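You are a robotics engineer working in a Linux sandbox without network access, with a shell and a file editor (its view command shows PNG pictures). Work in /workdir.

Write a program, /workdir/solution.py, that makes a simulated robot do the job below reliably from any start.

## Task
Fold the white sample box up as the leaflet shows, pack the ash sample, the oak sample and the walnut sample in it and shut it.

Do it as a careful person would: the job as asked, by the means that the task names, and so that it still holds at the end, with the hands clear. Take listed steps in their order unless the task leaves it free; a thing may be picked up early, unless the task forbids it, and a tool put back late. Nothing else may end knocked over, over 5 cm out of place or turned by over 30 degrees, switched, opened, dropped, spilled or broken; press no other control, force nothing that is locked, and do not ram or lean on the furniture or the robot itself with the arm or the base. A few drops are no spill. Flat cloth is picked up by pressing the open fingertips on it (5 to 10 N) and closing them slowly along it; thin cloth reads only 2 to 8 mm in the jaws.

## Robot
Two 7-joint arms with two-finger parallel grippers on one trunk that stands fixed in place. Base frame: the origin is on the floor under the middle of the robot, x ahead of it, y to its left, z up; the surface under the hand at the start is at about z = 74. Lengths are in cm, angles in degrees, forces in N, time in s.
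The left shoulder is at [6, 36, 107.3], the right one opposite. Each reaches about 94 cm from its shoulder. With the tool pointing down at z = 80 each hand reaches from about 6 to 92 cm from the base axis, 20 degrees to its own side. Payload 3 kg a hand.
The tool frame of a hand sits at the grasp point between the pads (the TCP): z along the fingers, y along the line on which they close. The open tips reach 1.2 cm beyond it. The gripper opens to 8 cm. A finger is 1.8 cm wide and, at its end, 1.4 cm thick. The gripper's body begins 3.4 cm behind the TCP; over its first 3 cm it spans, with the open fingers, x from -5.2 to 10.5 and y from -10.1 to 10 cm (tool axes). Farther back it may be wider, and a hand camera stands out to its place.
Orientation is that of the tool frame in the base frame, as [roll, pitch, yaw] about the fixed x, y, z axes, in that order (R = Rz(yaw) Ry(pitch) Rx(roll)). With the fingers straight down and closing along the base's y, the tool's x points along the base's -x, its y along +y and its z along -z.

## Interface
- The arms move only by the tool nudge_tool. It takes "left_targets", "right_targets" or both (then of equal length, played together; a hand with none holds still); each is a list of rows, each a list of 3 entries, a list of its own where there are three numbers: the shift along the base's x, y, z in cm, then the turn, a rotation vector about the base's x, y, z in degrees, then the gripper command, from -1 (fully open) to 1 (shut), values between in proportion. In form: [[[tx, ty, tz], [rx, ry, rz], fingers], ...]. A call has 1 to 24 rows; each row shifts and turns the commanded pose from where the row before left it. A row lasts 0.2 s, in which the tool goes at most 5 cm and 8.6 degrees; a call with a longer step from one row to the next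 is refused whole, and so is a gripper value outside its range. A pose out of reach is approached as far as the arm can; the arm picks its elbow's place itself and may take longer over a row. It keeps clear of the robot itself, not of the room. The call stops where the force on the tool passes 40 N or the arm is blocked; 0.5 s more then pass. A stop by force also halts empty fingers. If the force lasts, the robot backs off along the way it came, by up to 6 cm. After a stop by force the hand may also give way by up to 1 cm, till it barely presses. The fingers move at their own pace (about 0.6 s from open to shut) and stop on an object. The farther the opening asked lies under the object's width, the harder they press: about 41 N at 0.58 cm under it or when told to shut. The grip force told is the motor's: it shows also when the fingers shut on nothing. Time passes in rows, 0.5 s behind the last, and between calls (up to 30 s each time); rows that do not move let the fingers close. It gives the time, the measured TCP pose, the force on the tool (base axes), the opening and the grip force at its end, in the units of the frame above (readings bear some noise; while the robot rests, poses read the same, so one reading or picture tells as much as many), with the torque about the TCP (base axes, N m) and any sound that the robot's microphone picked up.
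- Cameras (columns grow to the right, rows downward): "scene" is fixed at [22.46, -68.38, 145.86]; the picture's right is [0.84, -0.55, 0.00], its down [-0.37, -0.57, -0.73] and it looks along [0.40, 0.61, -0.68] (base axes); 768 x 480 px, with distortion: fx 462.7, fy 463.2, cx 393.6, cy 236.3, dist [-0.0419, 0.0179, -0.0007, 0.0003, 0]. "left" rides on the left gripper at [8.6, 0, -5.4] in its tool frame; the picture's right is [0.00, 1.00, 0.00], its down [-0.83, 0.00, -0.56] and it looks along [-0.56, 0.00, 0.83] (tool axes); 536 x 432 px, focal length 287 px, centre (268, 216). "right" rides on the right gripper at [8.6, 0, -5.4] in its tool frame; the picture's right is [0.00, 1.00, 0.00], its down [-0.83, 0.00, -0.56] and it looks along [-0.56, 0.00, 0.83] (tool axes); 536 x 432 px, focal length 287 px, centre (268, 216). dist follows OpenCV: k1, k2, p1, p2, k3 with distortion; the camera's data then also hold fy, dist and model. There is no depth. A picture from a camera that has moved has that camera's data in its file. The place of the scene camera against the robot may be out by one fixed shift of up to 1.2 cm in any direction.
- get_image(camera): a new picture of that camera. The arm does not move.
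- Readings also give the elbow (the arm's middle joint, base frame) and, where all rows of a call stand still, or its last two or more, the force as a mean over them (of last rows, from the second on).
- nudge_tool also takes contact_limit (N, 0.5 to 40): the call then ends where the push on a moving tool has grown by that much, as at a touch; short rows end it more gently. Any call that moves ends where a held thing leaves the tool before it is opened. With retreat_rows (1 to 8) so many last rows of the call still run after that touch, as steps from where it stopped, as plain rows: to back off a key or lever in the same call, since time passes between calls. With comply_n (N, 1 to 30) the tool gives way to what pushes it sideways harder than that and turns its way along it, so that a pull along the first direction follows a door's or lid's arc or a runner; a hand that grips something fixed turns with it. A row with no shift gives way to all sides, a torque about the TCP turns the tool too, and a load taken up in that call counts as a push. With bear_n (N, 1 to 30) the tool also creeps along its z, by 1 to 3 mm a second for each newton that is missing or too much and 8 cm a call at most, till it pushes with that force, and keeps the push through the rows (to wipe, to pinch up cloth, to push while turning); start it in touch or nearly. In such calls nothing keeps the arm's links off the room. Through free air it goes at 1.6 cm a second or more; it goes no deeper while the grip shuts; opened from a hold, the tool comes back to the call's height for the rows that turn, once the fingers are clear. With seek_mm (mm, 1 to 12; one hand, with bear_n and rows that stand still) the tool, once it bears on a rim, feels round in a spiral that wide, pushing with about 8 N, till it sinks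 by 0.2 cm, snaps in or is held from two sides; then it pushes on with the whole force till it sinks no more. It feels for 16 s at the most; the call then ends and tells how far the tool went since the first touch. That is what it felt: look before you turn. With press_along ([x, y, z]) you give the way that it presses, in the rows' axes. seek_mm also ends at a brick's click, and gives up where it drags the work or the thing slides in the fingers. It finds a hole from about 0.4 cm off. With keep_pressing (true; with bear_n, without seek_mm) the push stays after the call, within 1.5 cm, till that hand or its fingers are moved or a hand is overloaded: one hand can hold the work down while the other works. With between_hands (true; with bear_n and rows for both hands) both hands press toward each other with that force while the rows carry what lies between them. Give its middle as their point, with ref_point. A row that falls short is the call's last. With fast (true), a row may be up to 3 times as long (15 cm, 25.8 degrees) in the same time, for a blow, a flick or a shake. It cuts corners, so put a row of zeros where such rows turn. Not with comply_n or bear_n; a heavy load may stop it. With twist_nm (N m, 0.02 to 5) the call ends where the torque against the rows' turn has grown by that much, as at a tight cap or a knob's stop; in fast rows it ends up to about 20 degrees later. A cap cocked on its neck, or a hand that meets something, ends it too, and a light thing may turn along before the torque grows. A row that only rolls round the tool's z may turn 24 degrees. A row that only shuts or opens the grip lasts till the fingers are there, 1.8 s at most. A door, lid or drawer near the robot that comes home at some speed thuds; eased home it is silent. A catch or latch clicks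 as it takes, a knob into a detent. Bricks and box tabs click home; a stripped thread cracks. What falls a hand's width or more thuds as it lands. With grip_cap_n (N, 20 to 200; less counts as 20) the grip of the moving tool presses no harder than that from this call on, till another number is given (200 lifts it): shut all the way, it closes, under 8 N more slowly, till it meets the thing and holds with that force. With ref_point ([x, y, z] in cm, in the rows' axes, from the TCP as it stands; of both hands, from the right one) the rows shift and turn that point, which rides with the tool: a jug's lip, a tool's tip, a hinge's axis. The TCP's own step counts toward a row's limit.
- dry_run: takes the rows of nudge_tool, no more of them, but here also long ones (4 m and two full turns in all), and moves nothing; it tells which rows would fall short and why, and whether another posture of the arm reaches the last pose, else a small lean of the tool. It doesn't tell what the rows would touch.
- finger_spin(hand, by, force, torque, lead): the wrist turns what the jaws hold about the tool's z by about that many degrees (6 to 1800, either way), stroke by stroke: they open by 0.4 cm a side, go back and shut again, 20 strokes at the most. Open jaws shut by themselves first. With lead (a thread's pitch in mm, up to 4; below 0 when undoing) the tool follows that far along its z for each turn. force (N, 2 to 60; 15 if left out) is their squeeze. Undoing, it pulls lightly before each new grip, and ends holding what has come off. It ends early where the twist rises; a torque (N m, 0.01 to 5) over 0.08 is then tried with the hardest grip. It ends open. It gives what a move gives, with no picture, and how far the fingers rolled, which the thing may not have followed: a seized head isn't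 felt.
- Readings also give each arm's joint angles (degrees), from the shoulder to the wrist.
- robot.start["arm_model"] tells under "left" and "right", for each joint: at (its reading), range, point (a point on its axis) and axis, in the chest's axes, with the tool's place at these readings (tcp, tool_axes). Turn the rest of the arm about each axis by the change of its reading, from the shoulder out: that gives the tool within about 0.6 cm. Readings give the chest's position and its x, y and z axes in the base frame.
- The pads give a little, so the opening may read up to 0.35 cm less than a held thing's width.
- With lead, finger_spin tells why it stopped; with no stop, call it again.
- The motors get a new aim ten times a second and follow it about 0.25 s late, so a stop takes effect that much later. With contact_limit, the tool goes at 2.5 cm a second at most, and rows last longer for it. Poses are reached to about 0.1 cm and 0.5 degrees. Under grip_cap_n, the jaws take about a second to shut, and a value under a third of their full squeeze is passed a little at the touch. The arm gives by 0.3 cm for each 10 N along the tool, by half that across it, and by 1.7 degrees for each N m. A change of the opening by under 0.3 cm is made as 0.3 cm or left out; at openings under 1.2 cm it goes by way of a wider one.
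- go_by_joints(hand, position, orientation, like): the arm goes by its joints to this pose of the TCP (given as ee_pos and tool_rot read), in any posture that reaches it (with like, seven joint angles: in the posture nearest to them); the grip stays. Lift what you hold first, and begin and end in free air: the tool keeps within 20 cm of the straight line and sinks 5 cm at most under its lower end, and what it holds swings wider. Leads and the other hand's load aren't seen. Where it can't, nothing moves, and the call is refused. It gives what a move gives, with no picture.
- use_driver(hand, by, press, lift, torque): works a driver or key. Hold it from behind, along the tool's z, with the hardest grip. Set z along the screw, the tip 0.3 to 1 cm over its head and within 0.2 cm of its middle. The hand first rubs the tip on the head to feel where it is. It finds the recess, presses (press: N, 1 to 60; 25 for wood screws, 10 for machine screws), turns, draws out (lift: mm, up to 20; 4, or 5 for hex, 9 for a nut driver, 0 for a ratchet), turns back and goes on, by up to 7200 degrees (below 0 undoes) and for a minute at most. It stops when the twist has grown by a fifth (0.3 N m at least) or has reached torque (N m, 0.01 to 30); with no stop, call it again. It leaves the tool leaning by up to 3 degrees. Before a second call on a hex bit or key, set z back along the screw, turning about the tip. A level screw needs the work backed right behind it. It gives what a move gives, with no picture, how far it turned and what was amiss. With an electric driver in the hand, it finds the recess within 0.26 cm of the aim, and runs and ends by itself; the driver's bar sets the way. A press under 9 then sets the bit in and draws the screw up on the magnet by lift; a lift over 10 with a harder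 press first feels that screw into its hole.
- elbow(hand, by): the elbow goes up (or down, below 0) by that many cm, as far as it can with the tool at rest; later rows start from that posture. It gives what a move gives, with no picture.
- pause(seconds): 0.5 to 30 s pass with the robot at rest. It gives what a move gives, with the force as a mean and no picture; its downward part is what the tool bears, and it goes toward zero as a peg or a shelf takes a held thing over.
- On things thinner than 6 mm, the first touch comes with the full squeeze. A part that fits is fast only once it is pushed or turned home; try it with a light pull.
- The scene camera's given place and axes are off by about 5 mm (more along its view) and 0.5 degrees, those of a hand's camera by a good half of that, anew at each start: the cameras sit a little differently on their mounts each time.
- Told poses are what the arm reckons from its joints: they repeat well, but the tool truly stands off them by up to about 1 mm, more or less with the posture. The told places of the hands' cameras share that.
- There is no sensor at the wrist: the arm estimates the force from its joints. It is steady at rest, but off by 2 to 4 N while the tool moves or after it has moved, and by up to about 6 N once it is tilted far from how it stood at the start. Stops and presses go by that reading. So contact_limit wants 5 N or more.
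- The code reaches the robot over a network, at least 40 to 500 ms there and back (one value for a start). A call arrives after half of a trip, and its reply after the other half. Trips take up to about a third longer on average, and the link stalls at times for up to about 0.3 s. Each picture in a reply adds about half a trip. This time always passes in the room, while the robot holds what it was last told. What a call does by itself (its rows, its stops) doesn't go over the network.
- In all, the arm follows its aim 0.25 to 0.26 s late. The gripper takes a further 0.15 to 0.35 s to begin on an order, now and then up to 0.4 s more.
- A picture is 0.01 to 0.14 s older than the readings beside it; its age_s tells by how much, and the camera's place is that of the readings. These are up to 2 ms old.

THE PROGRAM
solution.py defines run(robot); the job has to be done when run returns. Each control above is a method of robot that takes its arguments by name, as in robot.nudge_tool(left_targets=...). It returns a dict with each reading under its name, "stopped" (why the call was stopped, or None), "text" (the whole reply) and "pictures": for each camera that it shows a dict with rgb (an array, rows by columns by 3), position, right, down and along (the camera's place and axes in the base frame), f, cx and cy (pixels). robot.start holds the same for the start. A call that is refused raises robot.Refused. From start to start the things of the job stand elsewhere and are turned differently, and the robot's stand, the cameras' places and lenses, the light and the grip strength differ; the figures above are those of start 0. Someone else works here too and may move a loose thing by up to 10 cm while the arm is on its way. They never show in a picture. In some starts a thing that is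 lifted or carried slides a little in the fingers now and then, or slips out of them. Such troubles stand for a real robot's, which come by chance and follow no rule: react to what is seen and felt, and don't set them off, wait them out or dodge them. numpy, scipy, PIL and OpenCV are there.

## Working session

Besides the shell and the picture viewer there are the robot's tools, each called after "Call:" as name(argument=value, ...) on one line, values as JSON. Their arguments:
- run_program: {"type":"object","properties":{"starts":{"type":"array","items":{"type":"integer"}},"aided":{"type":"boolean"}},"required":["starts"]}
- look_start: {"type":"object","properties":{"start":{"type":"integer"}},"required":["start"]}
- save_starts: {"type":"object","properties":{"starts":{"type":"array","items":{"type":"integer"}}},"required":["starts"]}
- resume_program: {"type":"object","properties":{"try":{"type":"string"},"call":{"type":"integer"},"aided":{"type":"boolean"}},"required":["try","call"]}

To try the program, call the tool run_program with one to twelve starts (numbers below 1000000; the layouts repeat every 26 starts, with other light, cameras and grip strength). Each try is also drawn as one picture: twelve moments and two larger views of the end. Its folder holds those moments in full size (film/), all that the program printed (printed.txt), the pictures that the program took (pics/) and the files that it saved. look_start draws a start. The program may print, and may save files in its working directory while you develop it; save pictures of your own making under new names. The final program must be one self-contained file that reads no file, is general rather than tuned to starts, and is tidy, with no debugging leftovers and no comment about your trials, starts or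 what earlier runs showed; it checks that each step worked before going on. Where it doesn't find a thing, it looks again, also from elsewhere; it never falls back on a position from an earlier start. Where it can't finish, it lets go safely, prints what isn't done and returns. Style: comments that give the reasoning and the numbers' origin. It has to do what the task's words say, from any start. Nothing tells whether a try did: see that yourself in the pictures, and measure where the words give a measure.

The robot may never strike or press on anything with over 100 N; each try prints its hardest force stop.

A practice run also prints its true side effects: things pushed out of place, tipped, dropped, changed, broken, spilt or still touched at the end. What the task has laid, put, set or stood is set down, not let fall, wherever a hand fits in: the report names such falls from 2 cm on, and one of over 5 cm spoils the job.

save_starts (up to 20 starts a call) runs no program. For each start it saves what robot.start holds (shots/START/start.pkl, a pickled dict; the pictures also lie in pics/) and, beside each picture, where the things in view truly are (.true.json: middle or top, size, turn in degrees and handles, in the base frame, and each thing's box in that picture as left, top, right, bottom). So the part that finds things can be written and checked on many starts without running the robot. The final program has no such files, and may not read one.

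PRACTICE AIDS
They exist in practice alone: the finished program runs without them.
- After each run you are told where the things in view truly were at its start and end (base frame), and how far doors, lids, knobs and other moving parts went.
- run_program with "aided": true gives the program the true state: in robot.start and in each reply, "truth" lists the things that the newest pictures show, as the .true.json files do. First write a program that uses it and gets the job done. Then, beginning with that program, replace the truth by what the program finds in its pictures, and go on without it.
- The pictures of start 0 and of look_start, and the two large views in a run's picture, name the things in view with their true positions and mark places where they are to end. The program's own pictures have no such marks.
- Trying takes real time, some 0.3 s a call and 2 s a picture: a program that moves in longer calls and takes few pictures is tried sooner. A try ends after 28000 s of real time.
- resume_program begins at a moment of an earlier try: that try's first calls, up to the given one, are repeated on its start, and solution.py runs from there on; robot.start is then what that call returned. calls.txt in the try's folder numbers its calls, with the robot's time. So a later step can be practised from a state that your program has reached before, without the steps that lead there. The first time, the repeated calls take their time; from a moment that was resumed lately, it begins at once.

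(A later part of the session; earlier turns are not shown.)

```bash
cd /workdir && sed -n 380,720p src/e_job.py
```

```text
            if first is None or first.lean.any() and box.axes @ out @ reach < 0.5:
                continue
            way, lever = [first, first + (finger(0) - start)], np.cross(spot + 7 * Y, -out)[2]
            slide = 0.5 / (1 + lever ** 2 / 210)
            for _ in range(30):
                middle = box.point(-7 * Y - slide * out)
                box['turn'] += math.degrees(slide * lever / 210)
                box.state[:2] = (middle + box.axes @ Y * 7)[:2]
                way.append(first + (finger(0) - start))
                if not hand.reaches(way[-1]):
                    break
                yield name, hand, way.copy(), box.copy()

    def push_blank(self, barred):
        """Makes the push that brings the blank nearest to its working place. A spot that fails is barred."""
        choice = min(self.pushes(barred), key=lambda push: norm(self.misplacement(push[3])), default=None)
        if choice is None:
            raise Stuck('getting at the blank')
        spot, hand, way, box = choice
        barred.append(spot)
        if hand is self.left:
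            self.right.withdraw()
        if hand.go(way[0] + 1.0 * Z, NARROW):
            hand.feel_down(way[0], 0.4)
            z = max(hand.read('ee_pos')[2], way[0].p[2]) + 0.07  # just clear of the table, also if it began beside it
            hand.move(hand.pose.at_height(z))
            if hand.move(*[pose.at_height(z) for pose in way[1:]], step=0.6, contact_limit=12):
                self.box = box
                barred.clear()
            hand.move(hand.pose + (way[0].p - way[1].p) / 2 + 0.3 * Z)
        if hand is self.left:
            hand.withdraw()

    def place_blank(self):
        def placed():
            return np.all(np.abs(self.misplacement(self.box)) < (0.9, 0.9, 1.5))

        barred = []
        self.overlook()
        self.achieve('moving the blank within reach', placed, lambda: self.push_blank(barred), self.overlook, tries=16)

    # ----- Folding ---------------------------------------------------------------------------------------

    def hold(self, hand, x, y, lean, newtons):
        """Presses the card onto the table with open fingers, whose two tips keep it from turning.

        Tells whether the hand was doing so already, so that the box is sure to be where it was last seen.
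        """
        pose = self.at((x, y, CARD), hand.outward, (0, lean * hand.side))
        hand.wait(0.5)
        if f'{hand.name}_still pressing with' in hand.reply and norm(hand.pose.p - pose.p) < 1.2:
            return True
        if hand.go(pose + 1.3 * Z, OPEN):
            hand.feel_down(pose, 1.0)
            hand.press(newtons, -Z, settle=8, keep_pressing=True)
        return False

    def hold_side(self, hand, x, y, lean):
        """Grips one of the sides. Like `hold`, tells whether it was doing so already."""
        pose = self.at((x, y, 2.6), hand.outward, (0, lean * hand.side))
        if hand.pinches and norm(hand.pose.p - pose.p) < 1.2:
            return True
        if hand.go(pose, 4):
            hand.move(opening=0, grip_cap_n=200)
        return False

    def fold(self, name, enough, hold, act, look):
        """Has one hand hold the box and the other work on a panel, till that is seen to stand up enough."""
        self.achieve(f'folding the {name}', lambda: self.box[name] > enough, lambda: hold() and act(), look, tries=7)

    def fold_sides(self):
        """Leaflet step 2. The floor is held close by while the sides are lifted. That leaves no room to fold them
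        right over; for that the inner wall is held instead."""
        def lift():
            rim = Rim(self, self.right, (9.15 * sign, -4.5), sign * X, 4.95, 90, (0, -20 if sign > 0 else -15))
            rim.lift()
            rim.fold(55, 70, 0, rim.tilt)

        def fold_over():
            rim = Rim(self, self.right, (9.15 * sign, 3), sign * X, 4.95, 90, (0, -15))
            rim.meet(self.box[name])
            rim.fold(self.box[name], 143, 12)

        for act, enough, held in ((lift, 22, (0, 4.5, 18, 30)), (fold_over, 76, (0, 16.6, 10, 20))):
            for name, sign in (('far side', 1), ('near side', -1)):
                self.fold(name, enough, lambda: self.hold(self.left, *held), act, lambda: self.look(self.right, -12, name))

    def push_ear(self, hand, sign):
        """Sweeps an ear round to 150 degrees with the shut fingers.

        They push low down and lean away from it at first: a push on its top would tip the side over instead.
        """
        end = hand.side

        def pose(angle, off=0.0):
            along, behind = vec(-sign * sind(angle), end * cosd(angle), 0), vec(sign * cosd(angle), end * sind(angle), 0)
            early = np.clip((105 - angle) / 30, 0, 1)
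            half = FINGER_HALF_WIDTH * abs(cosd(angle)) + FINGER_THICKNESS * abs(sind(angle))
            tip = vec(9.25 * sign, 8.32 * end, 1.6 - 0.6 * early) + 4.2 * along + behind * (CARD / 2 + half + off)
            return self.at(tip, 0, behind[:2] * early * (8 + 9 * abs(sind(angle))))

        if not hand.go(pose(0, 2.8), 0):
            raise Blocked
        if hand.move(*map(pose, np.linspace(0, 150, 11)), step=1.3, contact_limit=15):
            hand.wait(4)
            hand.move(*[pose(angle, 0.5) for angle in np.linspace(150, 105, 4)], step=1.5)

    def fold_ears(self):
        """Leaflet step 3. Each hand folds the ears at its own end while the other holds the far end down."""
        for end, hand, holder, y in (('back', self.right, self.left, 16.6), ('front', self.left, self.right, -19)):
            for side, sign in (('far', 1), ('near', -1)):
                name = f'{side} {end} ear'
                self.fold(name, 72, lambda: self.hold(holder, 0, y, 10, 20), lambda: self.push_ear(hand, sign),
                          lambda: self.look(hand, 12 * hand.side, f'{side} side', name))

    def raise_front(self):
        """Leaflet step 4. Front wall, wall top and inner wall are lifted as one strip, 10.2 cm long."""
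        hand = self.left
        rim = Rim(self, hand, (-1, 8.66), Y, 10.45, 0)
        # A hard pass on the inner wall's own arc lifts the edge a little; a gentler, wider one bends the strip at its root.
        rim.touch_down(11)
        rim.prise(15, (15, 29), 5.3)
        rim.back_off()
        rim.touch_down(0)
        rim.prise(9, (15, 30), 8.0)
        rim.length = 9.6  # the strip bows a little under the push
        rim.fold(38, 82, 6, rim.tilt)

    def roll_over(self):
        """Leaflet step 5. One finger's back pushes the strip upright and bends it over the ears. That brings the
        other finger down outside the front wall, so that closing them presses the two walls together."""
        hand, opening = self.left, 5.3

        def pose(y, z):
            return self.at((0, y, z), 0, part=(0, -opening / 2 - FINGER_THICKNESS, TIP))

        def behind(angle, off=0.0):
            return pose(8.66 + 10.2 * cosd(angle) + off, 10.2 * sind(angle) - 1.2)

        start = min(self.box['front wall'], 60)
        if not (hand.go(behind(start, 2.0), opening, over=13)
                and hand.move(*map(behind, np.linspace(start, 88, 7)), step=1.0, contact_limit=15)):
            raise Blocked
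        hand.move(pose(7.0, 8.4), pose(5.5, 7.0), pose(4.3, 5.4), pose(4.3, 2.3), step=0.7, contact_limit=25)
        for width in (4, 3, 2.3):
            hand.move(opening=width)
        self.right.rise(13)  # the box has to be free to settle between the fingers
        hand.move(self.at((0, 8.3, 1.4), 0), step=0.3)
        hand.move(opening=0, grip_cap_n=200)
        # Rocking the grip drives the inner wall's foot home, till the tabs click into their slots.
        upright = hand.pose
        for lean in (4, -4, 8, -8, 0, 10, -10, 0, 12, -12):
            if 'click' in hand.reply['text']:
                break
            hand.move(Pose(upright.p, upright.yaw, (0, lean)))
        hand.move(upright)
        hand.move(opening=4)
        self.box.expect({'front wall': 89.5, 'wall top': 79.5, 'inner wall': 100, 'far side': 89.5, 'near side': 89.5,
                         'far front ear': 90, 'near front ear': 90})

    def fold_front(self):
        def hold():
            return self.hold_side(self.right, -9.15, -5, 20)

        def look():
            self.look(self.left, 12, 'front wall', 'wall top', 'inner wall')

        self.fold('front wall', 25, hold, self.raise_front, look)
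        self.fold('front wall', 85, hold, self.roll_over, look)

    def fold_lid_rims(self):
        """Leaflet step 6. The wings have to stand square to go in past the sides. The flap is left at about 60
        degrees: then it presses on the front wall from inside, which is what keeps the lid shut."""
        def act():
            angle = self.box[name]
            if sign:
                rim = Rim(self, self.right, (8.68 * sign, -25), sign * X, 4.2, 90, (0, -12))
            else:
                rim = Rim(self, self.right, (0, -29.85), -Y, 4.25, 90, opening=NARROW)
            if angle < 22:
                rim.lift()
            else:
                rim.meet(angle)
            more = 2 * (enough + 3 - angle) if angle > enough - 12 else 0  # it has been folded once, not far enough
            rim.fold(55 if angle < 22 else angle, goal + more, 12, 8 if sign else 5)

        self.look(self.right, -27)
        for name, sign, x, goal, enough in (('far wing', 1, -1.3, 154, 87), ('near wing', -1, 1.3, 154, 87),
                                            ('flap', 0, 1.3, 101, 50)):
            self.fold(name, enough, lambda: self.hold(self.left, x, -16, 10, 30), act,
                      lambda: self.look(self.right, -27, name))

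    @staticmethod
    def on_lid(raised, along, off=0.0):
        """A point `along` the lid and `off` its inner side, when back wall and lid are raised by so much in all.

        The back wall goes first, until it meets the ears at 90 degrees.
        """
        return (vec(0, -8.66, CARD / 2) + arc(-Y, 4.89, min(raised, 90)) + arc(-Y, along, raised)
                + arc(-Y, off, raised + 90))

    def raise_back(self):
        """Leaflet step 7. The lid is swung up by one wing while the other hand holds the opposite side."""
        sign = 1 if self.box['x'] < 61 else -1  # the far wing leaves more room between the arms, if it's in reach

        def wing(angle):
            return self.at(self.on_lid(angle, 12.3, 3.0) + 8.55 * sign * X, 90, (0, np.interp(angle, (0, 88), (-5, 42))), (0, 0, 0.4))

        def act():
            hand, start = self.right, self.box['back wall']
            if not hand.go(wing(start), 3.2):
                raise Blocked
            hand.move(opening=0, grip_cap_n=20)
            if hand.pinches and hand.move(*map(wing, np.linspace(start, 88, 12)), step=1.0, contact_limit=15):
                hand.wait(10)
                hand.move(*map(wing, np.linspace(88, 55, 5)), step=1.5)
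            hand.move(opening=3.2)
            hand.move(hand.pose + -7 * hand.pose.axes[:, 2])

        self.fold('back wall', 22, lambda: self.hold_side(self.left, -9.15 * sign, 4, 18), act,
                  lambda: self.look(self.right, -22, 'back wall', 'lid', height=27))
        self.right.withdraw()

    # ----- Packing and shutting --------------------------------------------------------------------------

    def look_inside(self):
        self.look(self.left, 6, height=15)
        seen = samples_in(self.left.view(), self.box.centre, (8, 6))
        return [sample for sample in seen if np.all(np.abs(self.box.local(sample.centre)) < 8)]

    def pack(self):
        """Lays the samples side by side, from front to back. There is no room for fingers beside the walls, so the
        first two go in near the middle and are then pushed apart."""
        hand, inside = self.left, []

        def place(x):
            return self.at((x, -0.6, CARD + 0.5), -90)

        def side_of(sample):
            """1 or -1 for a sample that lies straight in one half of the box, otherwise 0."""
            x, y, _ = self.box.local(sample.centre)
            straight = abs(wrap(sample['turn'] - self.box['turn'] - 90, 180)) < 12 and -2.5 < y < 1
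            return int(np.sign(x)) if straight and abs(x) > 3 else 0

        def spread():
            if hand.go(place(0), 0, over=9):
                hand.move(opening=4.8)  # the fingers' backs leave a gap of 8 cm
                hand.move(opening=4)
            hand.rise(9)

        def act():
            free = [side for side in (1, -1) if side not in map(side_of, inside)]
            astray = [sample for sample in inside if not side_of(sample)]
            if free and astray:
                return self.bring(astray[0], place(3.7 * free[0]), over=2.5, floor=CARD)
            if not free and min(abs(self.box.local(sample.centre)[0]) for sample in inside) < 5.6:
                return spread()
            self.find_samples(inside)
            sample = min(self.samples, key=lambda sample: sample.darkness)  # ash, then oak, then walnut
            if not self.can_grasp(sample, self.others(sample)):
                return self.drag(sample)
            self.bring(sample, place(3.7 * free[0] if free else 0), over=6)

        def check():
            inside[:] = self.look_inside()

        self.achieve('packing the samples', lambda: len(inside) == 3, act, check, tries=12)

    def close_lid(self):
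        """Leaflet step 8. The right hand swings the lid over, and the left one tucks the flap in."""
        left, right = self.left, self.right

        def closer(gape):
            """The front finger is on the lid; toward the end the rear one comes to lie behind the back wall."""
            tilt = np.interp(gape, (0, 24, 60), (11, 34, 30))
            along = np.interp(gape, (0, 24, 30, 70, 130), (9.1, 9.0, 9.0, 14.0, 15.0))
            return self.at(self.on_lid(180 - gape, along, -CARD / 2), 0, (0, -tilt), (0, OPEN / 2 + FINGER_THICKNESS, TIP))

        def facing(point):
            return self.at(point, -90, (0, 25), (-FINGER_HALF_WIDTH, 0, TIP))

        def tucker(gape, flap, along=3.4, off=0.0):
            """On the flap's outside. The rear finger of the other hand has nudged the box 0.5 cm forward by then."""
            return facing(self.on_lid(180 - gape, 16.3) + 0.5 * Y + arc(-Y, along, 180 - gape + flap)
                          + arc(-Y, CARD / 2 + off, 90 - gape + flap))

        gape, flap = min(180 - self.box['back wall'] - 0.77 * self.box['lid'], 146), self.box['flap']
        if not left.go(facing((0, 10.5, 4.3)), 6):
            raise Blocked
        left.move(facing((0, 8.9, 4.3)), step=0.3)  # keeps the light box from sliding away while the lid comes over
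        if not (right.go(closer(max(gape, 52)) + -3 * Y, OPEN, over=24)
                and right.move(*map(closer, np.linspace(max(gape, 52), 52, 14)), step=1.0, contact_limit=20)):
            raise Blocked
        left.move(facing((0, 14.5, 4.3)))
        right.move(*map(closer, np.linspace(52, 24, 8)), step=0.7, contact_limit=20)
        left.move(tucker(24, flap, off=1.5) + 3 * Y, tucker(24, flap, off=1.0))
        # At 105 degrees the flap's edge passes 0.6 cm inside the wall's top. The finger slides up it as it sinks.
        left.move(*[tucker(24, angle) for angle in np.linspace(flap, 105, 8)], step=0.4, contact_limit=15)
        for gape, along in ((20, 3.4), (17, 3.2), (14, 2.6), (12, 2.1)):
            right.move(closer(gape), step=0.4)
            left.move(tucker(gape, 105, along), step=0.4)
        left.move(left.pose + vec(0, 4, 1), step=1.0)
        if right.move(*map(closer, np.linspace(12, 0, 5)), step=0.3, contact_limit=25):
            right.wait(15)  # the creases of back wall and lid lose some of their spring meanwhile
        right.move(right.pose + vec(0, -1, 2), step=0.3)

    def shut(self):
        def check():
            self.right.withdraw()
            self.right.wait(8)
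            self.box.expect({'back wall': 90, 'lid': 90, 'flap': 90})
            self.look(self.left, 14, 'lid', height=16)
            if self.box['lid'] < 85:
                self.box['flap'] = 60
                self.look(self.right, -14, 'back wall', 'lid', height=30)

        self.achieve('shutting the lid', lambda: self.box['lid'] > 85, self.close_lid, check, tries=3)


def run(robot):
    job = Job(robot)
    steps = [job.survey, job.clear_table, job.place_blank, job.calibrate, job.fold_sides, job.fold_ears, job.fold_front,
             job.fold_lid_rims, job.raise_back, job.pack, job.shut]
    try:
        while steps:
            steps[0]()
            steps.pop(0)
        print('The box is folded, packed and shut.')
    except (Stuck, robot.Refused) as trouble:
        print(f'Gave up at: {trouble}. Not done:', ', '.join(step.__name__.replace('_', ' ') for step in steps))
    for hand in (job.left, job.right):
        hand.rise(13)
    for hand in (job.left, job.right):
        hand.withdraw()
```

```bash
cd /workdir && cat dev/wrap.py src/mk.py dev/x1.py dev/x2.py dev/fits.py dev/cal.py dev/ed.py dev/tr.sh dev/calls.py
```

```text
# ======================= development wrapper (not part of the final program) =======================
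import base64, pickle, sys, time, traceback
np.set_printoptions(suppress=True, linewidth=200, precision=1)
_SHORT = {'far side': 'FS', 'near side': 'NS', 'far back ear': 'FBE', 'near back ear': 'NBE', 'far front ear': 'FFE',
          'near front ear': 'NFE', 'front wall': 'FW', 'wall top': 'WT', 'inner wall': 'IW', 'back wall': 'BW',
          'lid': 'LID', 'far wing': 'FWG', 'near wing': 'NWG', 'flap': 'FL'}
_PIV = {'far side': (9.15, 0), 'near side': (-9.15, 0), 'front wall': (0, 8.66), 'back wall': (0, -8.66)}


class _Logged:
    def __init__(s, r):
        s._r = r; s.start = r.start; s.Refused = r.Refused; s.L = []; s.T = {}; s.fresh = {}; s.t = r.start.get('t', 0)
        s.out = open('trace.txt', 'w'); s.base = _BASE; s.fits = []; s.states = {}

    def note(s, *a):
        print('[%d %.0fs]' % (s.base + len(s.L), s.t), *a, file=s.out, flush=True)

    def where(s):
        return '>'.join(f.name + (':%d' % f.lineno if i == 0 else '') for i, f in reversed(list(enumerate(reversed(
            [f for f in traceback.extract_stack() if f.filename.endswith('solution.py') and not f.name.startswith(('_', '<'))
             and f.name not in ('move', 'run', 'where', 'achieve', 'press')])))))

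    def __getattr__(s, n):
        f = getattr(s._r, n)

        def _g(**k):
            try:
                r = f(**k)
            except s.Refused as e:
                s.note('REFUSED', n, s.where(), str(e)[:150]); raise
            s.t = r.get('t', s.t)
            s.L.append(dict(call=n, tag=s.where(), kw=k, r={a: b for a, b in r.items() if a != 'pictures'}))
            if n == 'get_image':
                if s.L[-1]['kw']['camera'] != 'scene' and not (len(s.L) > 2 and s.L[-3]['call'] == 'get_image' and 'look' in s.L[-1]['tag']): s.fresh = {}
                s.fresh |= {t['name'].replace('white sample box', '').strip().replace('left', 'far').replace('right', 'near')
                           .replace('lid wing', 'wing').replace('lid flap', 'flap') or 'box': t for t in r.get('truth') or []}
                s.T.update(s.fresh)
            else:
                ex = ' | '.join(l for l in r['text'].split('\n') if l.strip() and not l.startswith(('t:', 'left_', 'right_', 'chest', 'stops so far'))
                                and 'joints allow' not in l and 'as was asked' not in l)
                touch = r['stopped'] and k.get('contact_limit', 40) <= 8 and 'push' in str(r['stopped']) + 'push'
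                if ex and not touch: s.note('  !', s.where(), ex[:150])
            return r
        return _g

    def true_box(s):
        g = s.fresh
        if 'box' not in g: return None
        c = vec(*g['box']['centre'][:2]); th = wrap(g['box']['yaw'] - 180)
        k = [n for n in _PIV if n in g]
        if len(k) >= 3:
            P = np.array([_PIV[n] for n in k]); Q = np.array([g[n]['pivot'][:2] for n in k])
            H = (P - P.mean(0)).T @ (Q - Q.mean(0)); th = math.degrees(math.atan2(H[0, 1] - H[1, 0], H[0, 0] + H[1, 1]))
        return vec(*c, th)


def _fit(self, views, panels=(), *a, **k):
    r = _R; before = self.box.state.copy(); t0 = time.process_time()
    if _CHEAT: r.get_image(camera='scene')
    ok = _real_fit(self, views, panels, *a, **k); b = self.box; tb = r.true_box()
    r.fits.append(dict(call=r.base + len(r.L), before=before, after=b.state.copy(), mount=views[0].mount.copy(), panels=panels, ok=ok, args=(a, k),
                       truth=dict(r.fresh), true_box=tb, tag=r.where(), pics=[{a: v for a, v in view.picture.items() if a != 'rgb'} for view in views]))
    r.note('fit', 'ok' if ok else 'FAIL', 'ag %.2f' % agreement(views, b), b.state[:3], *(['err', np.array2string(b.state[:3] - tb, precision=2)] if tb is not None else []),
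           *['%s=%.0f%s(%.2f)' % (_SHORT[p], b[p], '/%.0f' % r.fresh[p]['now'] if p in r.fresh else '', agreement(views, b, [p])) for p in panels],
           *['~%s=%.0f/%.0f' % (_SHORT[p], b[p], r.fresh[p]['now']) for p in PANELS if p not in panels and p in r.fresh and abs(b[p] - r.fresh[p]['now']) > 4],
           'TILT %s' % r.fresh['box']['tilt'] if r.fresh.get('box', {}).get('tilt') else '', 'cpu %.1f' % (time.process_time() - t0))
    if _CHEAT:
        if not ok or norm(b.state[:2] - tb[:2]) > 0.6 or abs(b.state[2] - tb[2]) > 1.5: b.state[:3] = tb
        b.expect({p: r.fresh[p]['now'] for p in PANELS if p in r.fresh})
        return True
    return ok


def _samples_in(view, *a, **k):
    t0 = time.process_time(); found = _real_samples_in(view, *a, **k); o = []
    for s in found:
        ts = [t for n, t in _R.fresh.items() if n.endswith(' sample')]
        t = min(ts, key=lambda t: norm(s.state[:2] - t['centre'][:2]), default=None)
        o.append('%s fit %.2f' % (s.state, s.fit) + (' %s err %s' % (t['name'][0], vec(*(s.state[:2] - t['centre'][:2]), wrap(s['turn'] - t['yaw'], 180))) if t else ''))
    _R.note('samples', '; '.join(o), 'cpu %.1f' % (time.process_time() - t0))
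    return found


def _stage(name):
    real = getattr(Job, name)

    def _s(self):
        r = _R
        if _FIRST and not r.states and name != _FIRST: return
        if _FIRST and not r.states:
            st = pickle.loads(base64.b64decode(_STATE))
            self.box = Box(*st['box']); self.edge = st['edge']; self.work_x, self.work_y = st['work']; self.obstacles = spatial.KDTree(st['obstacles'])
            self.samples = [Sample(*x) for x in st['samples']]
            for h in (self.left, self.right):
                h.mount[:], p, h.opening = st[h.name]; h.pose = Pose(*p)
        if r.states.get('stop'): return
        r.states[name] = _snap(self)
        r.note('##', name)
        try:
            real(self)
        finally:
            r.states['end'] = _snap(self)
        if name == 'survey':
            o = self.obstacles.data[:-1]; tb = r.true_box()
            r.note('box', self.box.state[:3], tb, 'edge %.1f' % self.edge, 'obstacles', len(o), *([o.min(0), o.max(0)] if len(o) else []))
        if name == 'calibrate':
            r.note('box', self.box.state[:3], r.true_box(), 'mounts', *[np.array2string(h.mount, precision=2) for h in (self.left, self.right)])
        if name == _LAST:
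            r.states['stop'] = True
            if _HALT: raise _Halt
    _s.__name__ = name
    setattr(Job, name, _s)


class _Halt(Exception):
    pass


def _snap(job):
    if job.box is None: return dict(call=_R.base + len(_R.L))
    return dict(call=_R.base + len(_R.L), box=job.box.state.tolist(), edge=job.edge, work=(job.work_x, job.work_y),
                obstacles=job.obstacles.data[::3].round(1).tolist() if job.obstacles else None, samples=[s.state.tolist() for s in job.samples],
                **{h.name: (h.mount.tolist(), (h.pose.p.tolist(), h.pose.yaw, h.pose.lean.tolist()), h.opening) for h in (job.left, job.right)})


_real_fit, Job.fit = Job.fit, _fit
_real_samples_in, samples_in = samples_in, _samples_in
for _n in ('survey', 'clear_table', 'place_blank', 'calibrate', 'fold_sides', 'fold_ears', 'fold_front', 'fold_lid_rims', 'raise_back', 'pack', 'shut'):
    _stage(_n)
_run = run


def run(robot):
    global _R
    _R = _Logged(robot)
    try:
        _run(_R)
    except _Halt:
        pass
    finally:
        _R.note('## end')
        pickle.dump(_R.L, open('log.pkl', 'wb')); pickle.dump(dict(fits=_R.fits, states=_R.states, base=_R.base), open('state.pkl', 'wb'))
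"""mk.py final | mk.py dev [last=STAGE] [from=RUN:STAGE]"""
import sys, glob, pickle, base64, py_compile
src=''.join(open(f).read() for f in sorted(glob.glob('/workdir/src/[a-e]_*.py')))
if sys.argv[1]=='dev':
    o=dict(a.split('=') for a in sys.argv[2:]); first=state=None; base=0
    if 'from' in o:
        run,first=o['from'].split(':'); d=sorted(glob.glob('/workdir/runs/'+run+'*'))[0]
        st=pickle.load(open(d+'/state.pkl','rb'))['states'][o.get('state',first)]; base=st['call']; state=base64.b64encode(pickle.dumps(st)).decode()
        print('resume',d.split('/')[-1],'call',base)
    src+='\n\n_FIRST,_LAST,_STATE,_BASE,_HALT,_CHEAT=%r,%r,%r,%r,True,%r\n'%(first,o.get('last'),state,base,'cheat' in o)+open('/workdir/dev/wrap.py').read()
    if 'extra' in o: src+=open(o['extra']).read()
open('/workdir/solution.py','w').write(src); py_compile.compile('/workdir/solution.py',doraise=True)

def _exp(self):
    r=_R; L,R=self.left,self.right
    def sync():
        r.get_image(camera='scene'); tb=r.true_box(); self.box.state[:3]=tb; return tb, r.fresh['far side']['now'] if 'far side' in r.fresh else -99
    sync()
    self.hold(L,0,4.5,18,30)
    for bias,lean,tilt,push in ((0,20,2.5,16),(-4,20,2.5,16),(4,20,2.5,16),(-8,20,2.5,16),(-4,20,2.5,11),(-4,12,2.5,16),(-4,20,5,16),(0,12,2.5,16),(-4,12,2.5,11),(-4,20,2.5,7)):
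        tb0,a0=sync()
        def P(x,z):
            return self.at((x,-4.5,z),90+bias,turning(Z,bias)[:2,:2]@vec(tilt,-lean),(0,4*np.sign(X@Pose(X,90).axes[:,1]),TIP))
        out=self.box.axes@X
        if a0>0.4:
            R.go(P(13,1.5),OPEN,over=3); R.move(P(13,0),step=0.2,contact_limit=8); R.move(P(13,1.5)); tb0,a0=sync()
        R.go(P(14.7,0.9),OPEN,over=11 if R.pose.p[2]>85 else 2)
        R.move(P(14.7,-0.9),step=0.15,contact_limit=5); R.move(R.pose+-0.08*Z); z0=R.read('ee_pos')[2]
        R.press(push,-out,settle=10); z1=R.read('ee_pos')[2]
        c=R.pose+-arc(out,4.95,0)
        R.press(push,-out,*[c+arc(out,4.95,a) for a in np.linspace(0,9,7)[1:]])
        z2=R.read('ee_pos')[2]; f=R.read('wrist_force')
        tb,a=sync()
        r.note((bias,lean,tilt,push),'a0 %.1f z %.2f %+.2f %+.2f'%(a0,z0,z1-z0,z2-z0),'F',f,'angle %.1f -> rise %.2f slip %.2f'%(a,4.95*sind(a),z2-z0-4.95*sind(a)),'box',tb-tb0)
        R.move(P(14.9,1.2),step=1.5)
Job.fold_sides=_exp; _stage('fold_sides')

def _sync(self,tag=''):
    r=_R; r.get_image(camera='scene'); tb=r.true_box(); T=r.fresh
    if tb is not None: self.box.state[:3]=tb
    self.box.expect({p:T[p]['now'] for p in PANELS if p in T})
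    r.note(tag,tb,' '.join('%s=%.1f'%(_SHORT[p],T[p]['now']) for p in ('front wall','wall top','inner wall','near side','far side','back wall') if p in T),'zIW',T.get('inner wall',{}).get('centre',[0,0,0])[2],'tilt',T.get('box',{}).get('tilt'),
      'L',self.left.read('ee_pos'),self.left.read('wrist_force'),'R',self.right.read('wrist_force'))
def _exp(self):
    r=_R; L,R=self.left,self.right; r.fresh={}
    _sync(self)
    self.hold_side(R,-9.15,-5,20); _sync(self,'held')
    rim=Rim(self,L,(-7.6,8.66),Y,10.3,0); out=self.box.axes@Y
    down=R.pose
    R.move(down+1.3*Z); 
    rim.touch_down(11); box=self.box.copy(); _sync(self,'raised'); self.box=box
    L.press(7,-out,settle=10); _sync(self,'pressed'); self.box=box
    R.move(down,step=0.3); _sync(self,'lowered'); self.box=box
    a0=5
    for a in (12,20,28,38):
        c=L.pose+-arc(out,10,a0); L.press(7 if a<25 else 5,-out,*[c+arc(out,10,v) for v in np.linspace(a0,a,8)[1:]]); a0=a; _sync(self,'a%d'%a); self.box=box
    rim.length=9.6
    rim.fold(40,82,6,rim.tilt); L.rise(13); _sync(self,'free')
Job.fold_front=_exp; _stage('fold_front')
"""exec-able: fits(run) -> recorded fits with their pictures"""
exec(open('/workdir/dev/vt.py').read())
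def pic(d,call):
    f=glob.glob(f'{d}/pics/{call:03d}_*.png')[0]; j=json.load(open(f[:-4]+'.json')); j={k:np.array(v) if isinstance(v,list) else v for k,v in j.items()}
    j['rgb']=cv2.imread(f)[...,::-1]; j['hand']=f.split('_')[-1][:-4]; return j
def fits(*runs):
    o=[]
    for d in sorted(d for run in runs for d in glob.glob('/workdir/runs/'+run+'*')):
        S=pickle.load(open(d+'/state.pkl','rb'))
        files=sorted((f for f in glob.glob(d+'/pics/*.json') if 'true' not in f),key=lambda f:int(f.split('/')[-1].split('_')[0])); pos=np.array([json.load(open(f))['position'] for f in files])
        last={}
        for f in S['fits']:
            f['views']=[]
            for q in f.get('pics') or [f['pic']]:
                c=np.flatnonzero(norm(pos-q['position'])<0.02); n=[int(files[i].split('/')[-1].split('_')[0]) for i in c]; n=min(n,key=lambda k:abs(k-f['call']))
                p=pic(d,n); p.update(q); f['views'].append(View(p,f['mount'].copy()))
            f['run']=d.split('/')[-1]
            last.update({k:t['now'] for k,t in f['truth'].items() if k in PANELS})
            if f['true_box'] is not None: f['true']=Box(*f['true_box']); f['true'].state[3:]=f['after'][3:]; f['true'].expect(last)
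            o.append(f)
    return o
exec(open('/workdir/dev/fits.py').read())
import math
_PIV = {'left side': (9.15, 0), 'right side': (-9.15, 0), 'front wall': (0, 8.66), 'back wall': (0, -8.66)}
def calviews(run):
    d='/workdir/runs/'+run; L=pickle.load(open(d+'/log.pkl','rb')); S=pickle.load(open(d+'/state.pkl','rb'))
    files=sorted((int(f.split('/')[-1].split('_')[0]),f) for f in glob.glob(d+'/pics/*.png'))[3:]
    gi=[l for l in L if l['call']=='get_image']; assert len(gi)==len(files),(len(gi),len(files))
    M={'left':np.zeros(6),'right':np.zeros(6)}; V=[];T={}
    for l,(n,f) in zip(gi,files):
        if 'calibrate' in l['tag']:
            p=pic(d,n); V.append(View(p,M[p['hand']])); T.update({t['name'].replace('white sample box','').strip():t for t in l['r']['truth']})
    return V[-4:],M,T,S
if __name__=='__main__':
  for run in sys.argv[1:]:
    V,M,T,S=calviews(run)
    print(run,T['']['centre'],T['']['yaw'])
    # truth pose from all pivots
    b0=Box(0,0,0); P=[];Q=[]
    for k,t in T.items():
        n=k.replace('left','far').replace('right','near').replace('lid wing','wing').replace('lid flap','flap')
        if n in PANELS: P.append(Box.EDGES[n][0].middle[:2]); Q.append(t['pivot'][:2]); 
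    P=np.array(P);Q=np.array(Q); H=(P-P.mean(0)).T@(Q-Q.mean(0)); th=math.degrees(math.atan2(H[0,1]-H[1,0],H[0,0]+H[1,1])); c=Q.mean(0)-turning(Z,th)[:2,:2]@P.mean(0)
    print(' truth',c,th,'resid',np.abs((Q-c)@turning(Z,th)[:2,:2]-P).max(0))
    for v in V:
        b=Box(*c,th); close_in([v],b,0.6); refine([v],b,Thing.NAMES); print('  single',v.picture['hand'],v.picture['position'],b.state[:3]-(*c,th))
    b=Box(*c+(0.3,-0.5),th); calibrate(V,b,[M['left'],M['right']]); print(' ag',[round(agreement([v],b),2) for v in V])
    print(' joint',b.state[:3]-(*c,th),M['left'],M['right'])
import re
def sub(f,a,b,n=1):
    p='/workdir/src/'+f; s=open(p).read(); assert s.count(a)>=1,('missing',a[:60]); assert n==0 or s.count(a)==n,('count',s.count(a),a[:60]); open(p,'w').write(s.replace(a,b))
def fn(f,name,new):
    """replace a def (function or method) by name"""
    p='/workdir/src/'+f; s=open(p).read()
    m=list(re.finditer(r'^( {0,4})(@\w+\n *)?def '+name+r'\(',s,re.M)); assert len(m)==1,(name,len(m)); m=m[0]
    ind=len(m.group(1)); e=re.compile(r'\n\n+(?= {0,%d}\S)'%ind).search(s,m.end())
    end=e.start() if e else len(s.rstrip('\n'))
    if not new.strip(): s=s[:m.start()]+s[e.end():]
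    else: s=s[:m.start()]+new.strip('\n')+s[end:]
    open(p,'w').write(s)
# tr.sh RUNPREFIX... : show traces
for r in "$@"; do for d in /workdir/runs/$r $(ls -d /workdir/runs/${r}_* 2>/dev/null); do [ -d $d ] || continue; echo "== $(basename $d)"; cut -c1-${W:-210} $d/trace.txt | grep -E "${G:-.}"; done; done
"""calls.py RUN a b [regex on tag]"""
import pickle,numpy as np,sys,glob,re
np.set_printoptions(suppress=True,linewidth=200,precision=2)
d=sorted(glob.glob('/workdir/runs/'+sys.argv[1]+'*'))[0]; L=pickle.load(open(d+'/log.pkl','rb')); base=pickle.load(open(d+'/state.pkl','rb'))['base']
for i,l in enumerate(L,1+base):
    r=l['r']; t=l['tag'].split('>')[-1]
    if int(sys.argv[2])<=i<=int(sys.argv[3]) and 'right_ee_pos' in r and re.search(sys.argv[4] if len(sys.argv)>4 else '.',t):
        h='left' if 'left_targets' in l['kw'] or l['kw'].get('hand')=='left' else 'right'; o='right' if h=='left' else 'left'
        print(i,'%.0f'%r['t'],t,l['kw'].get('bear_n',''),h[0],np.array(r[h+'_ee_pos']),np.array(r[h+'_wrist_force']).round(0),'w%.2f'%r[h+'_gripper_width'],o[0],np.array(r[o+'_wrist_force']).round(0),r[o+'_wrist_torque'][2],'STOP' if r['stopped'] else '',*([np.array(r[h+'_joint angles']).round()] if 'q' in sys.argv else []))
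```

```bash
cd /workdir && sh dev/tr.sh 045; python3 dev/calls.py 044_start1 1 400 'fold|prise|push_ear' | head -70
```

```text
== 045_start18
[281 583s] ## fold_front
[282 583s]  [65.5 -0.2 -1.1] FW=0.0 WT=-0.2 FS=76.8 BW=-0.0 zIW 0 tilt 0 L [72.7 11.2 94.2] [ 1.2 -0.1  0.3] R [-0.4 -0.3 19.5]
[288 593s] held [65.5 -0.3 -1.5] FW=0.0 WT=-0.2 NS=90.5 FS=76.8 BW=0.0 zIW 0 tilt 0 L [72.7 11.2 94.2] [ 1.2 -0.1  0.3] R [1.2 1.  2.5]
[295 607s] raised [65.5 -0.5 -1. ] FW=1.7 WT=1.2 IW=0.9 NS=90.2 FS=76.8 BW=-1.9 zIW 74.2 tilt 4 L [58.2 15.6 75.5] [ 1.3 -0.1  0.7] R [ 1.5  1.4 -1.5]
[297 610s] pressed [65.5 -0.7 -0.8] FW=1.9 WT=1.2 IW=0.9 NS=90.2 FS=76.8 BW=-2.1 zIW 74.2 tilt 4 L [58.2 14.5 75.5] [2.5 4.9 1.7] R [ 1.5  1.4 -1.5]
[299 612s] lowered [65.5 -0.6 -0.8] FW=0.7 WT=0.0 IW=-0.1 NS=90.3 FS=76.8 BW=-0.8 zIW 74.2 tilt 1 L [58.2 14.5 75.5] [2.5 4.9 1.7] R [-0.4 -6.6  6.9]
[301 615s] a12 [65.5 -0.6 -1. ] FW=4.4 WT=2.9 IW=2.5 NS=90.4 FS=76.8 BW=-0.7 zIW 74.9 tilt 1 L [58.2 14.5 76.6] [ 2.2  6.4 -0.2] R [-0.4 -6.6  6.9]
[303 618s] a20 [65.5 -0.6 -1. ] FW=7.8 WT=7.3 IW=6.6 NS=90.4 FS=76.8 BW=-0.5 zIW 75.8 tilt 0 L [58.2 14.2 77.9] [ 1.7  7.5 -0.2] R [-0.4 -6.6  6.9]
[305 620s] a28 [65.4 -0.3 -1.4] FW=0.2 WT=0.1 IW=0.1 NS=90.3 FS=76.8 BW=-0.2 zIW 74.2 tilt 0 L [58.2 13.7 79.2] [ 1.5  1.7 -1.7] R [-0.4 -6.6  6.9]
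[307 623s] a38 [65.4 -0.3 -1.4] FW=0.2 WT=0.1 IW=0.1 NS=90.4 FS=76.8 BW=-0.1 zIW 74.2 tilt 0 L [58.1 12.6 80.8] [ 0.7  0.5 -1.5] R [-0.4 -6.6  6.9]
[312 638s] free [65.4 -0.3 -1.4] FW=0.2 WT=0.1 IW=0.1 NS=90.4 FS=76.8 BW=0.0 zIW 74.2 tilt 0 L [58.2 12.7 87. ] [ 0.6 -0.7 -1.1] R [-0.4 -6.6  6.9]
[312 638s] ## end
190 309 prise:697 15 r [66.24 -9.24 75.71] [14. -3.  1.] w8.00 l [-6.  5. 30.] -0.27 
191 312 prise:703 15 r [65.97 -9.34 76.87] [15. -6. -1.] w8.00 l [-7.  5. 30.] -0.46 
192 314 prise:703 15 r [65.48 -9.31 78.1 ] [13. -8.  1.] w8.00 l [-7.  5. 31.] -0.46 
197 321 prise:697 10 r [66.12 -8.72 75.8 ] [10. -0.  1.] w8.00 l [-6.  4. 30.] -0.4 
198 324 prise:703 10 r [65.37 -8.72 77.76] [ 7. -0.  1.] w8.00 l [-6.  4. 30.] -0.42 
199 327 prise:703 10 r [63.95 -8.68 79.24] [ 5. -2. -1.] w8.00 l [-6.  4. 30.] -0.43 
200 330 fold:746  r [63.43 -8.87 79.39] [5. 0. 2.] w8.00 l [-6.  4. 30.] -0.42 
201 332 fold:748  r [66.28 -8.97 77.44] [ 0. -2.  0.] w8.00 l [-6.  3. 30.] -0.37 
215 350 prise:697 15 r [46.2  -8.58 75.58] [-15.  -6.   6.] w8.00 l [-3.  2. 29.] -0.05 
216 353 prise:703 15 r [46.69 -8.65 76.55] [-13.  -8.  -1.] w8.00 l [ 0.  2. 30.] 0.4 
217 355 prise:703 15 r [48.48 -8.54 77.92] [-1. -2.  3.] w8.00 l [ 1.  2. 30.] 0.49 
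222 362 prise:697 15 r [46.7  -8.49 75.59] [-13.  -6.   8.] w8.00 l [ 2.  1. 29.] 0.43 
223 364 prise:703 15 r [46.99 -8.55 76.59] [-15.  -5.   1.] w8.00 l [ 3.  2. 28.] 0.57 
224 367 prise:703 15 r [47.45 -8.58 77.81] [-12.  -5.   3.] w8.00 l [ 4.  2. 28.] 0.56 
229 373 prise:697 10 r [46.72 -8.41 75.64] [-1. -3.  6.] w8.00 l [ 3.  1. 29.] 0.46 
230 377 prise:703 10 r [47.54 -8.42 77.59] [-9. -5. -1.] w8.00 l [ 3.  2. 28.] 0.45 
231 379 prise:703 10 r [48.88 -8.44 79.17] [-5. -2. -1.] w8.00 l [ 2.  2. 29.] 0.46 
232 382 fold:746  r [48.96 -8.5  79.44] [-7. -3.  4.] w8.00 l [ 3.  1. 28.] 0.46 
233 384 fold:748  r [46.14 -8.42 77.52] [-1. -2.  2.] w8.00 l [ 3.  1. 29.] 0.46 
257 420 fold:746  r [59.05 -1.18 78.23] [ 8. -3.  6.] w8.00 l [-1.  1. 20.] -0.19 
259 434 fold:748  r [64.25 -1.18 79.09] [ 0. -1.  0.] w8.00 l [-1.  1. 21.] -0.2 
271 455 fold:746  r [54.39 -1.01 78.16] [-7. -6.  9.] w8.00 l [ 0.  1. 20.] 0.08 
273 470 fold:748  r [49.01 -0.88 79.05] [-1. -2. -0.] w8.00 l [ 0.  0. 20.] 0.09 
285 492 push_ear:1128  r [62.51 -9.7  76.71] [-2. -2.  1.] w0.00 l [-1.  1. 20.] 0.03 
287 498 push_ear:1130  r [ 61.37 -13.62  76.8 ] [ 0. -2.  0.] w0.00 l [-1.  2. 21.] 0.02 
298 521 push_ear:1128  r [50.98 -9.67 76.76] [ 2. -4.  2.] w0.00 l [-1.  1. 20.] 0.11 
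300 527 push_ear:1130  r [ 52.09 -13.54  76.82] [-0. -2.  2.] w0.00 l [-1.  1. 20.] 0.09 
324 566 push_ear:1128  l [62.63  0.83 76.85] [-2.  2.  1.] w0.00 r [-4. -1. 19.] 0.16 
326 572 push_ear:1130  l [61.48  4.58 76.87] [-1. -0. -0.] w0.00 r [-6. -2. 23.] 0.17 
337 597 push_ear:1128  l [51.14  0.88 76.8 ] [-0.  0.  0.] w0.00 r [-2. -1. 21.] 0.13 
339 602 push_ear:1130  l [52.19  4.78 76.78] [-1. -1.  1.] w0.00 r [-3. -2. 21.] 0.16 
361 634 prise:697 15 l [56.15 10.36 75.36] [ 2. 14.  5.] w8.00 r [ -4. -13.   3.] -0.01 
362 637 prise:703 15 l [56.21 10.05 76.58] [ 2. 14.  0.] w8.00 r [ -5. -16.   4.] -0.1 
363 639 prise:703 15 l [56.21  9.6  77.96] [ 4. 14.  3.] w8.00 r [ -5. -16.   6.] -0.11 
368 646 prise:697 9 l [55.72  9.69 75.72] [-0.  2.  2.] w8.00 r [-0. -2.  1.] 0.01 
369 648 prise:703 9 l [55.68  6.19 77.76] [-1.  1. -0.] w7.97 r [-2. -2.  1.] 0.04 
370 651 prise:703 9 l [55.75  3.21 79.67] [ 0.  2. -1.] w7.97 r [-1. -2.  0.] 0.11 
371 656 fold:746  l [55.99  1.74 84.03] [-1.  2.  1.] w7.97 r [ 0. -3.  0.] 0.13 
373 665 fold:748  l [55.86  8.28 80.82] [0. 0. 1.] w7.97 r [-0. -3.  0.] 0.03 
386 686 prise:697 15 l [56.12 10.3  75.35] [ 3. 13.  2.] w8.00 r [ -4. -13.   2.] -0.02 
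387 688 prise:703 15 l [56.21 10.05 76.61] [ 2. 15.  1.] w8.00 r [ -5. -16.   3.] -0.13 
388 690 prise:703 15 l [56.19  9.68 77.9 ] [ 2. 13.  2.] w8.00 r [ -4. -16.   2.] -0.08 
393 697 prise:697 9 l [55.74  9.69 75.72] [2. 4. 3.] w8.00 r [-2. -4. -0.] -0.03 
394 699 prise:703 9 l [55.75  6.76 77.76] [-1.  1. -1.] w7.97 r [-2. -2.  1.] 0.0 
395 702 prise:703 9 l [55.77  4.12 79.66] [-1.  1.  0.] w7.97 r [-2. -2.  0.] 0.08 
396 707 fold:746  l [55.86  1.68 84.1 ] [ 1.  0. -0.] w7.97 r [-0. -3.  1.] 0.17 
398 716 fold:748  l [55.79  8.24 80.95] [ 0. -2.  0.] w7.97 r [-1. -4.  1.] 0.07 
```

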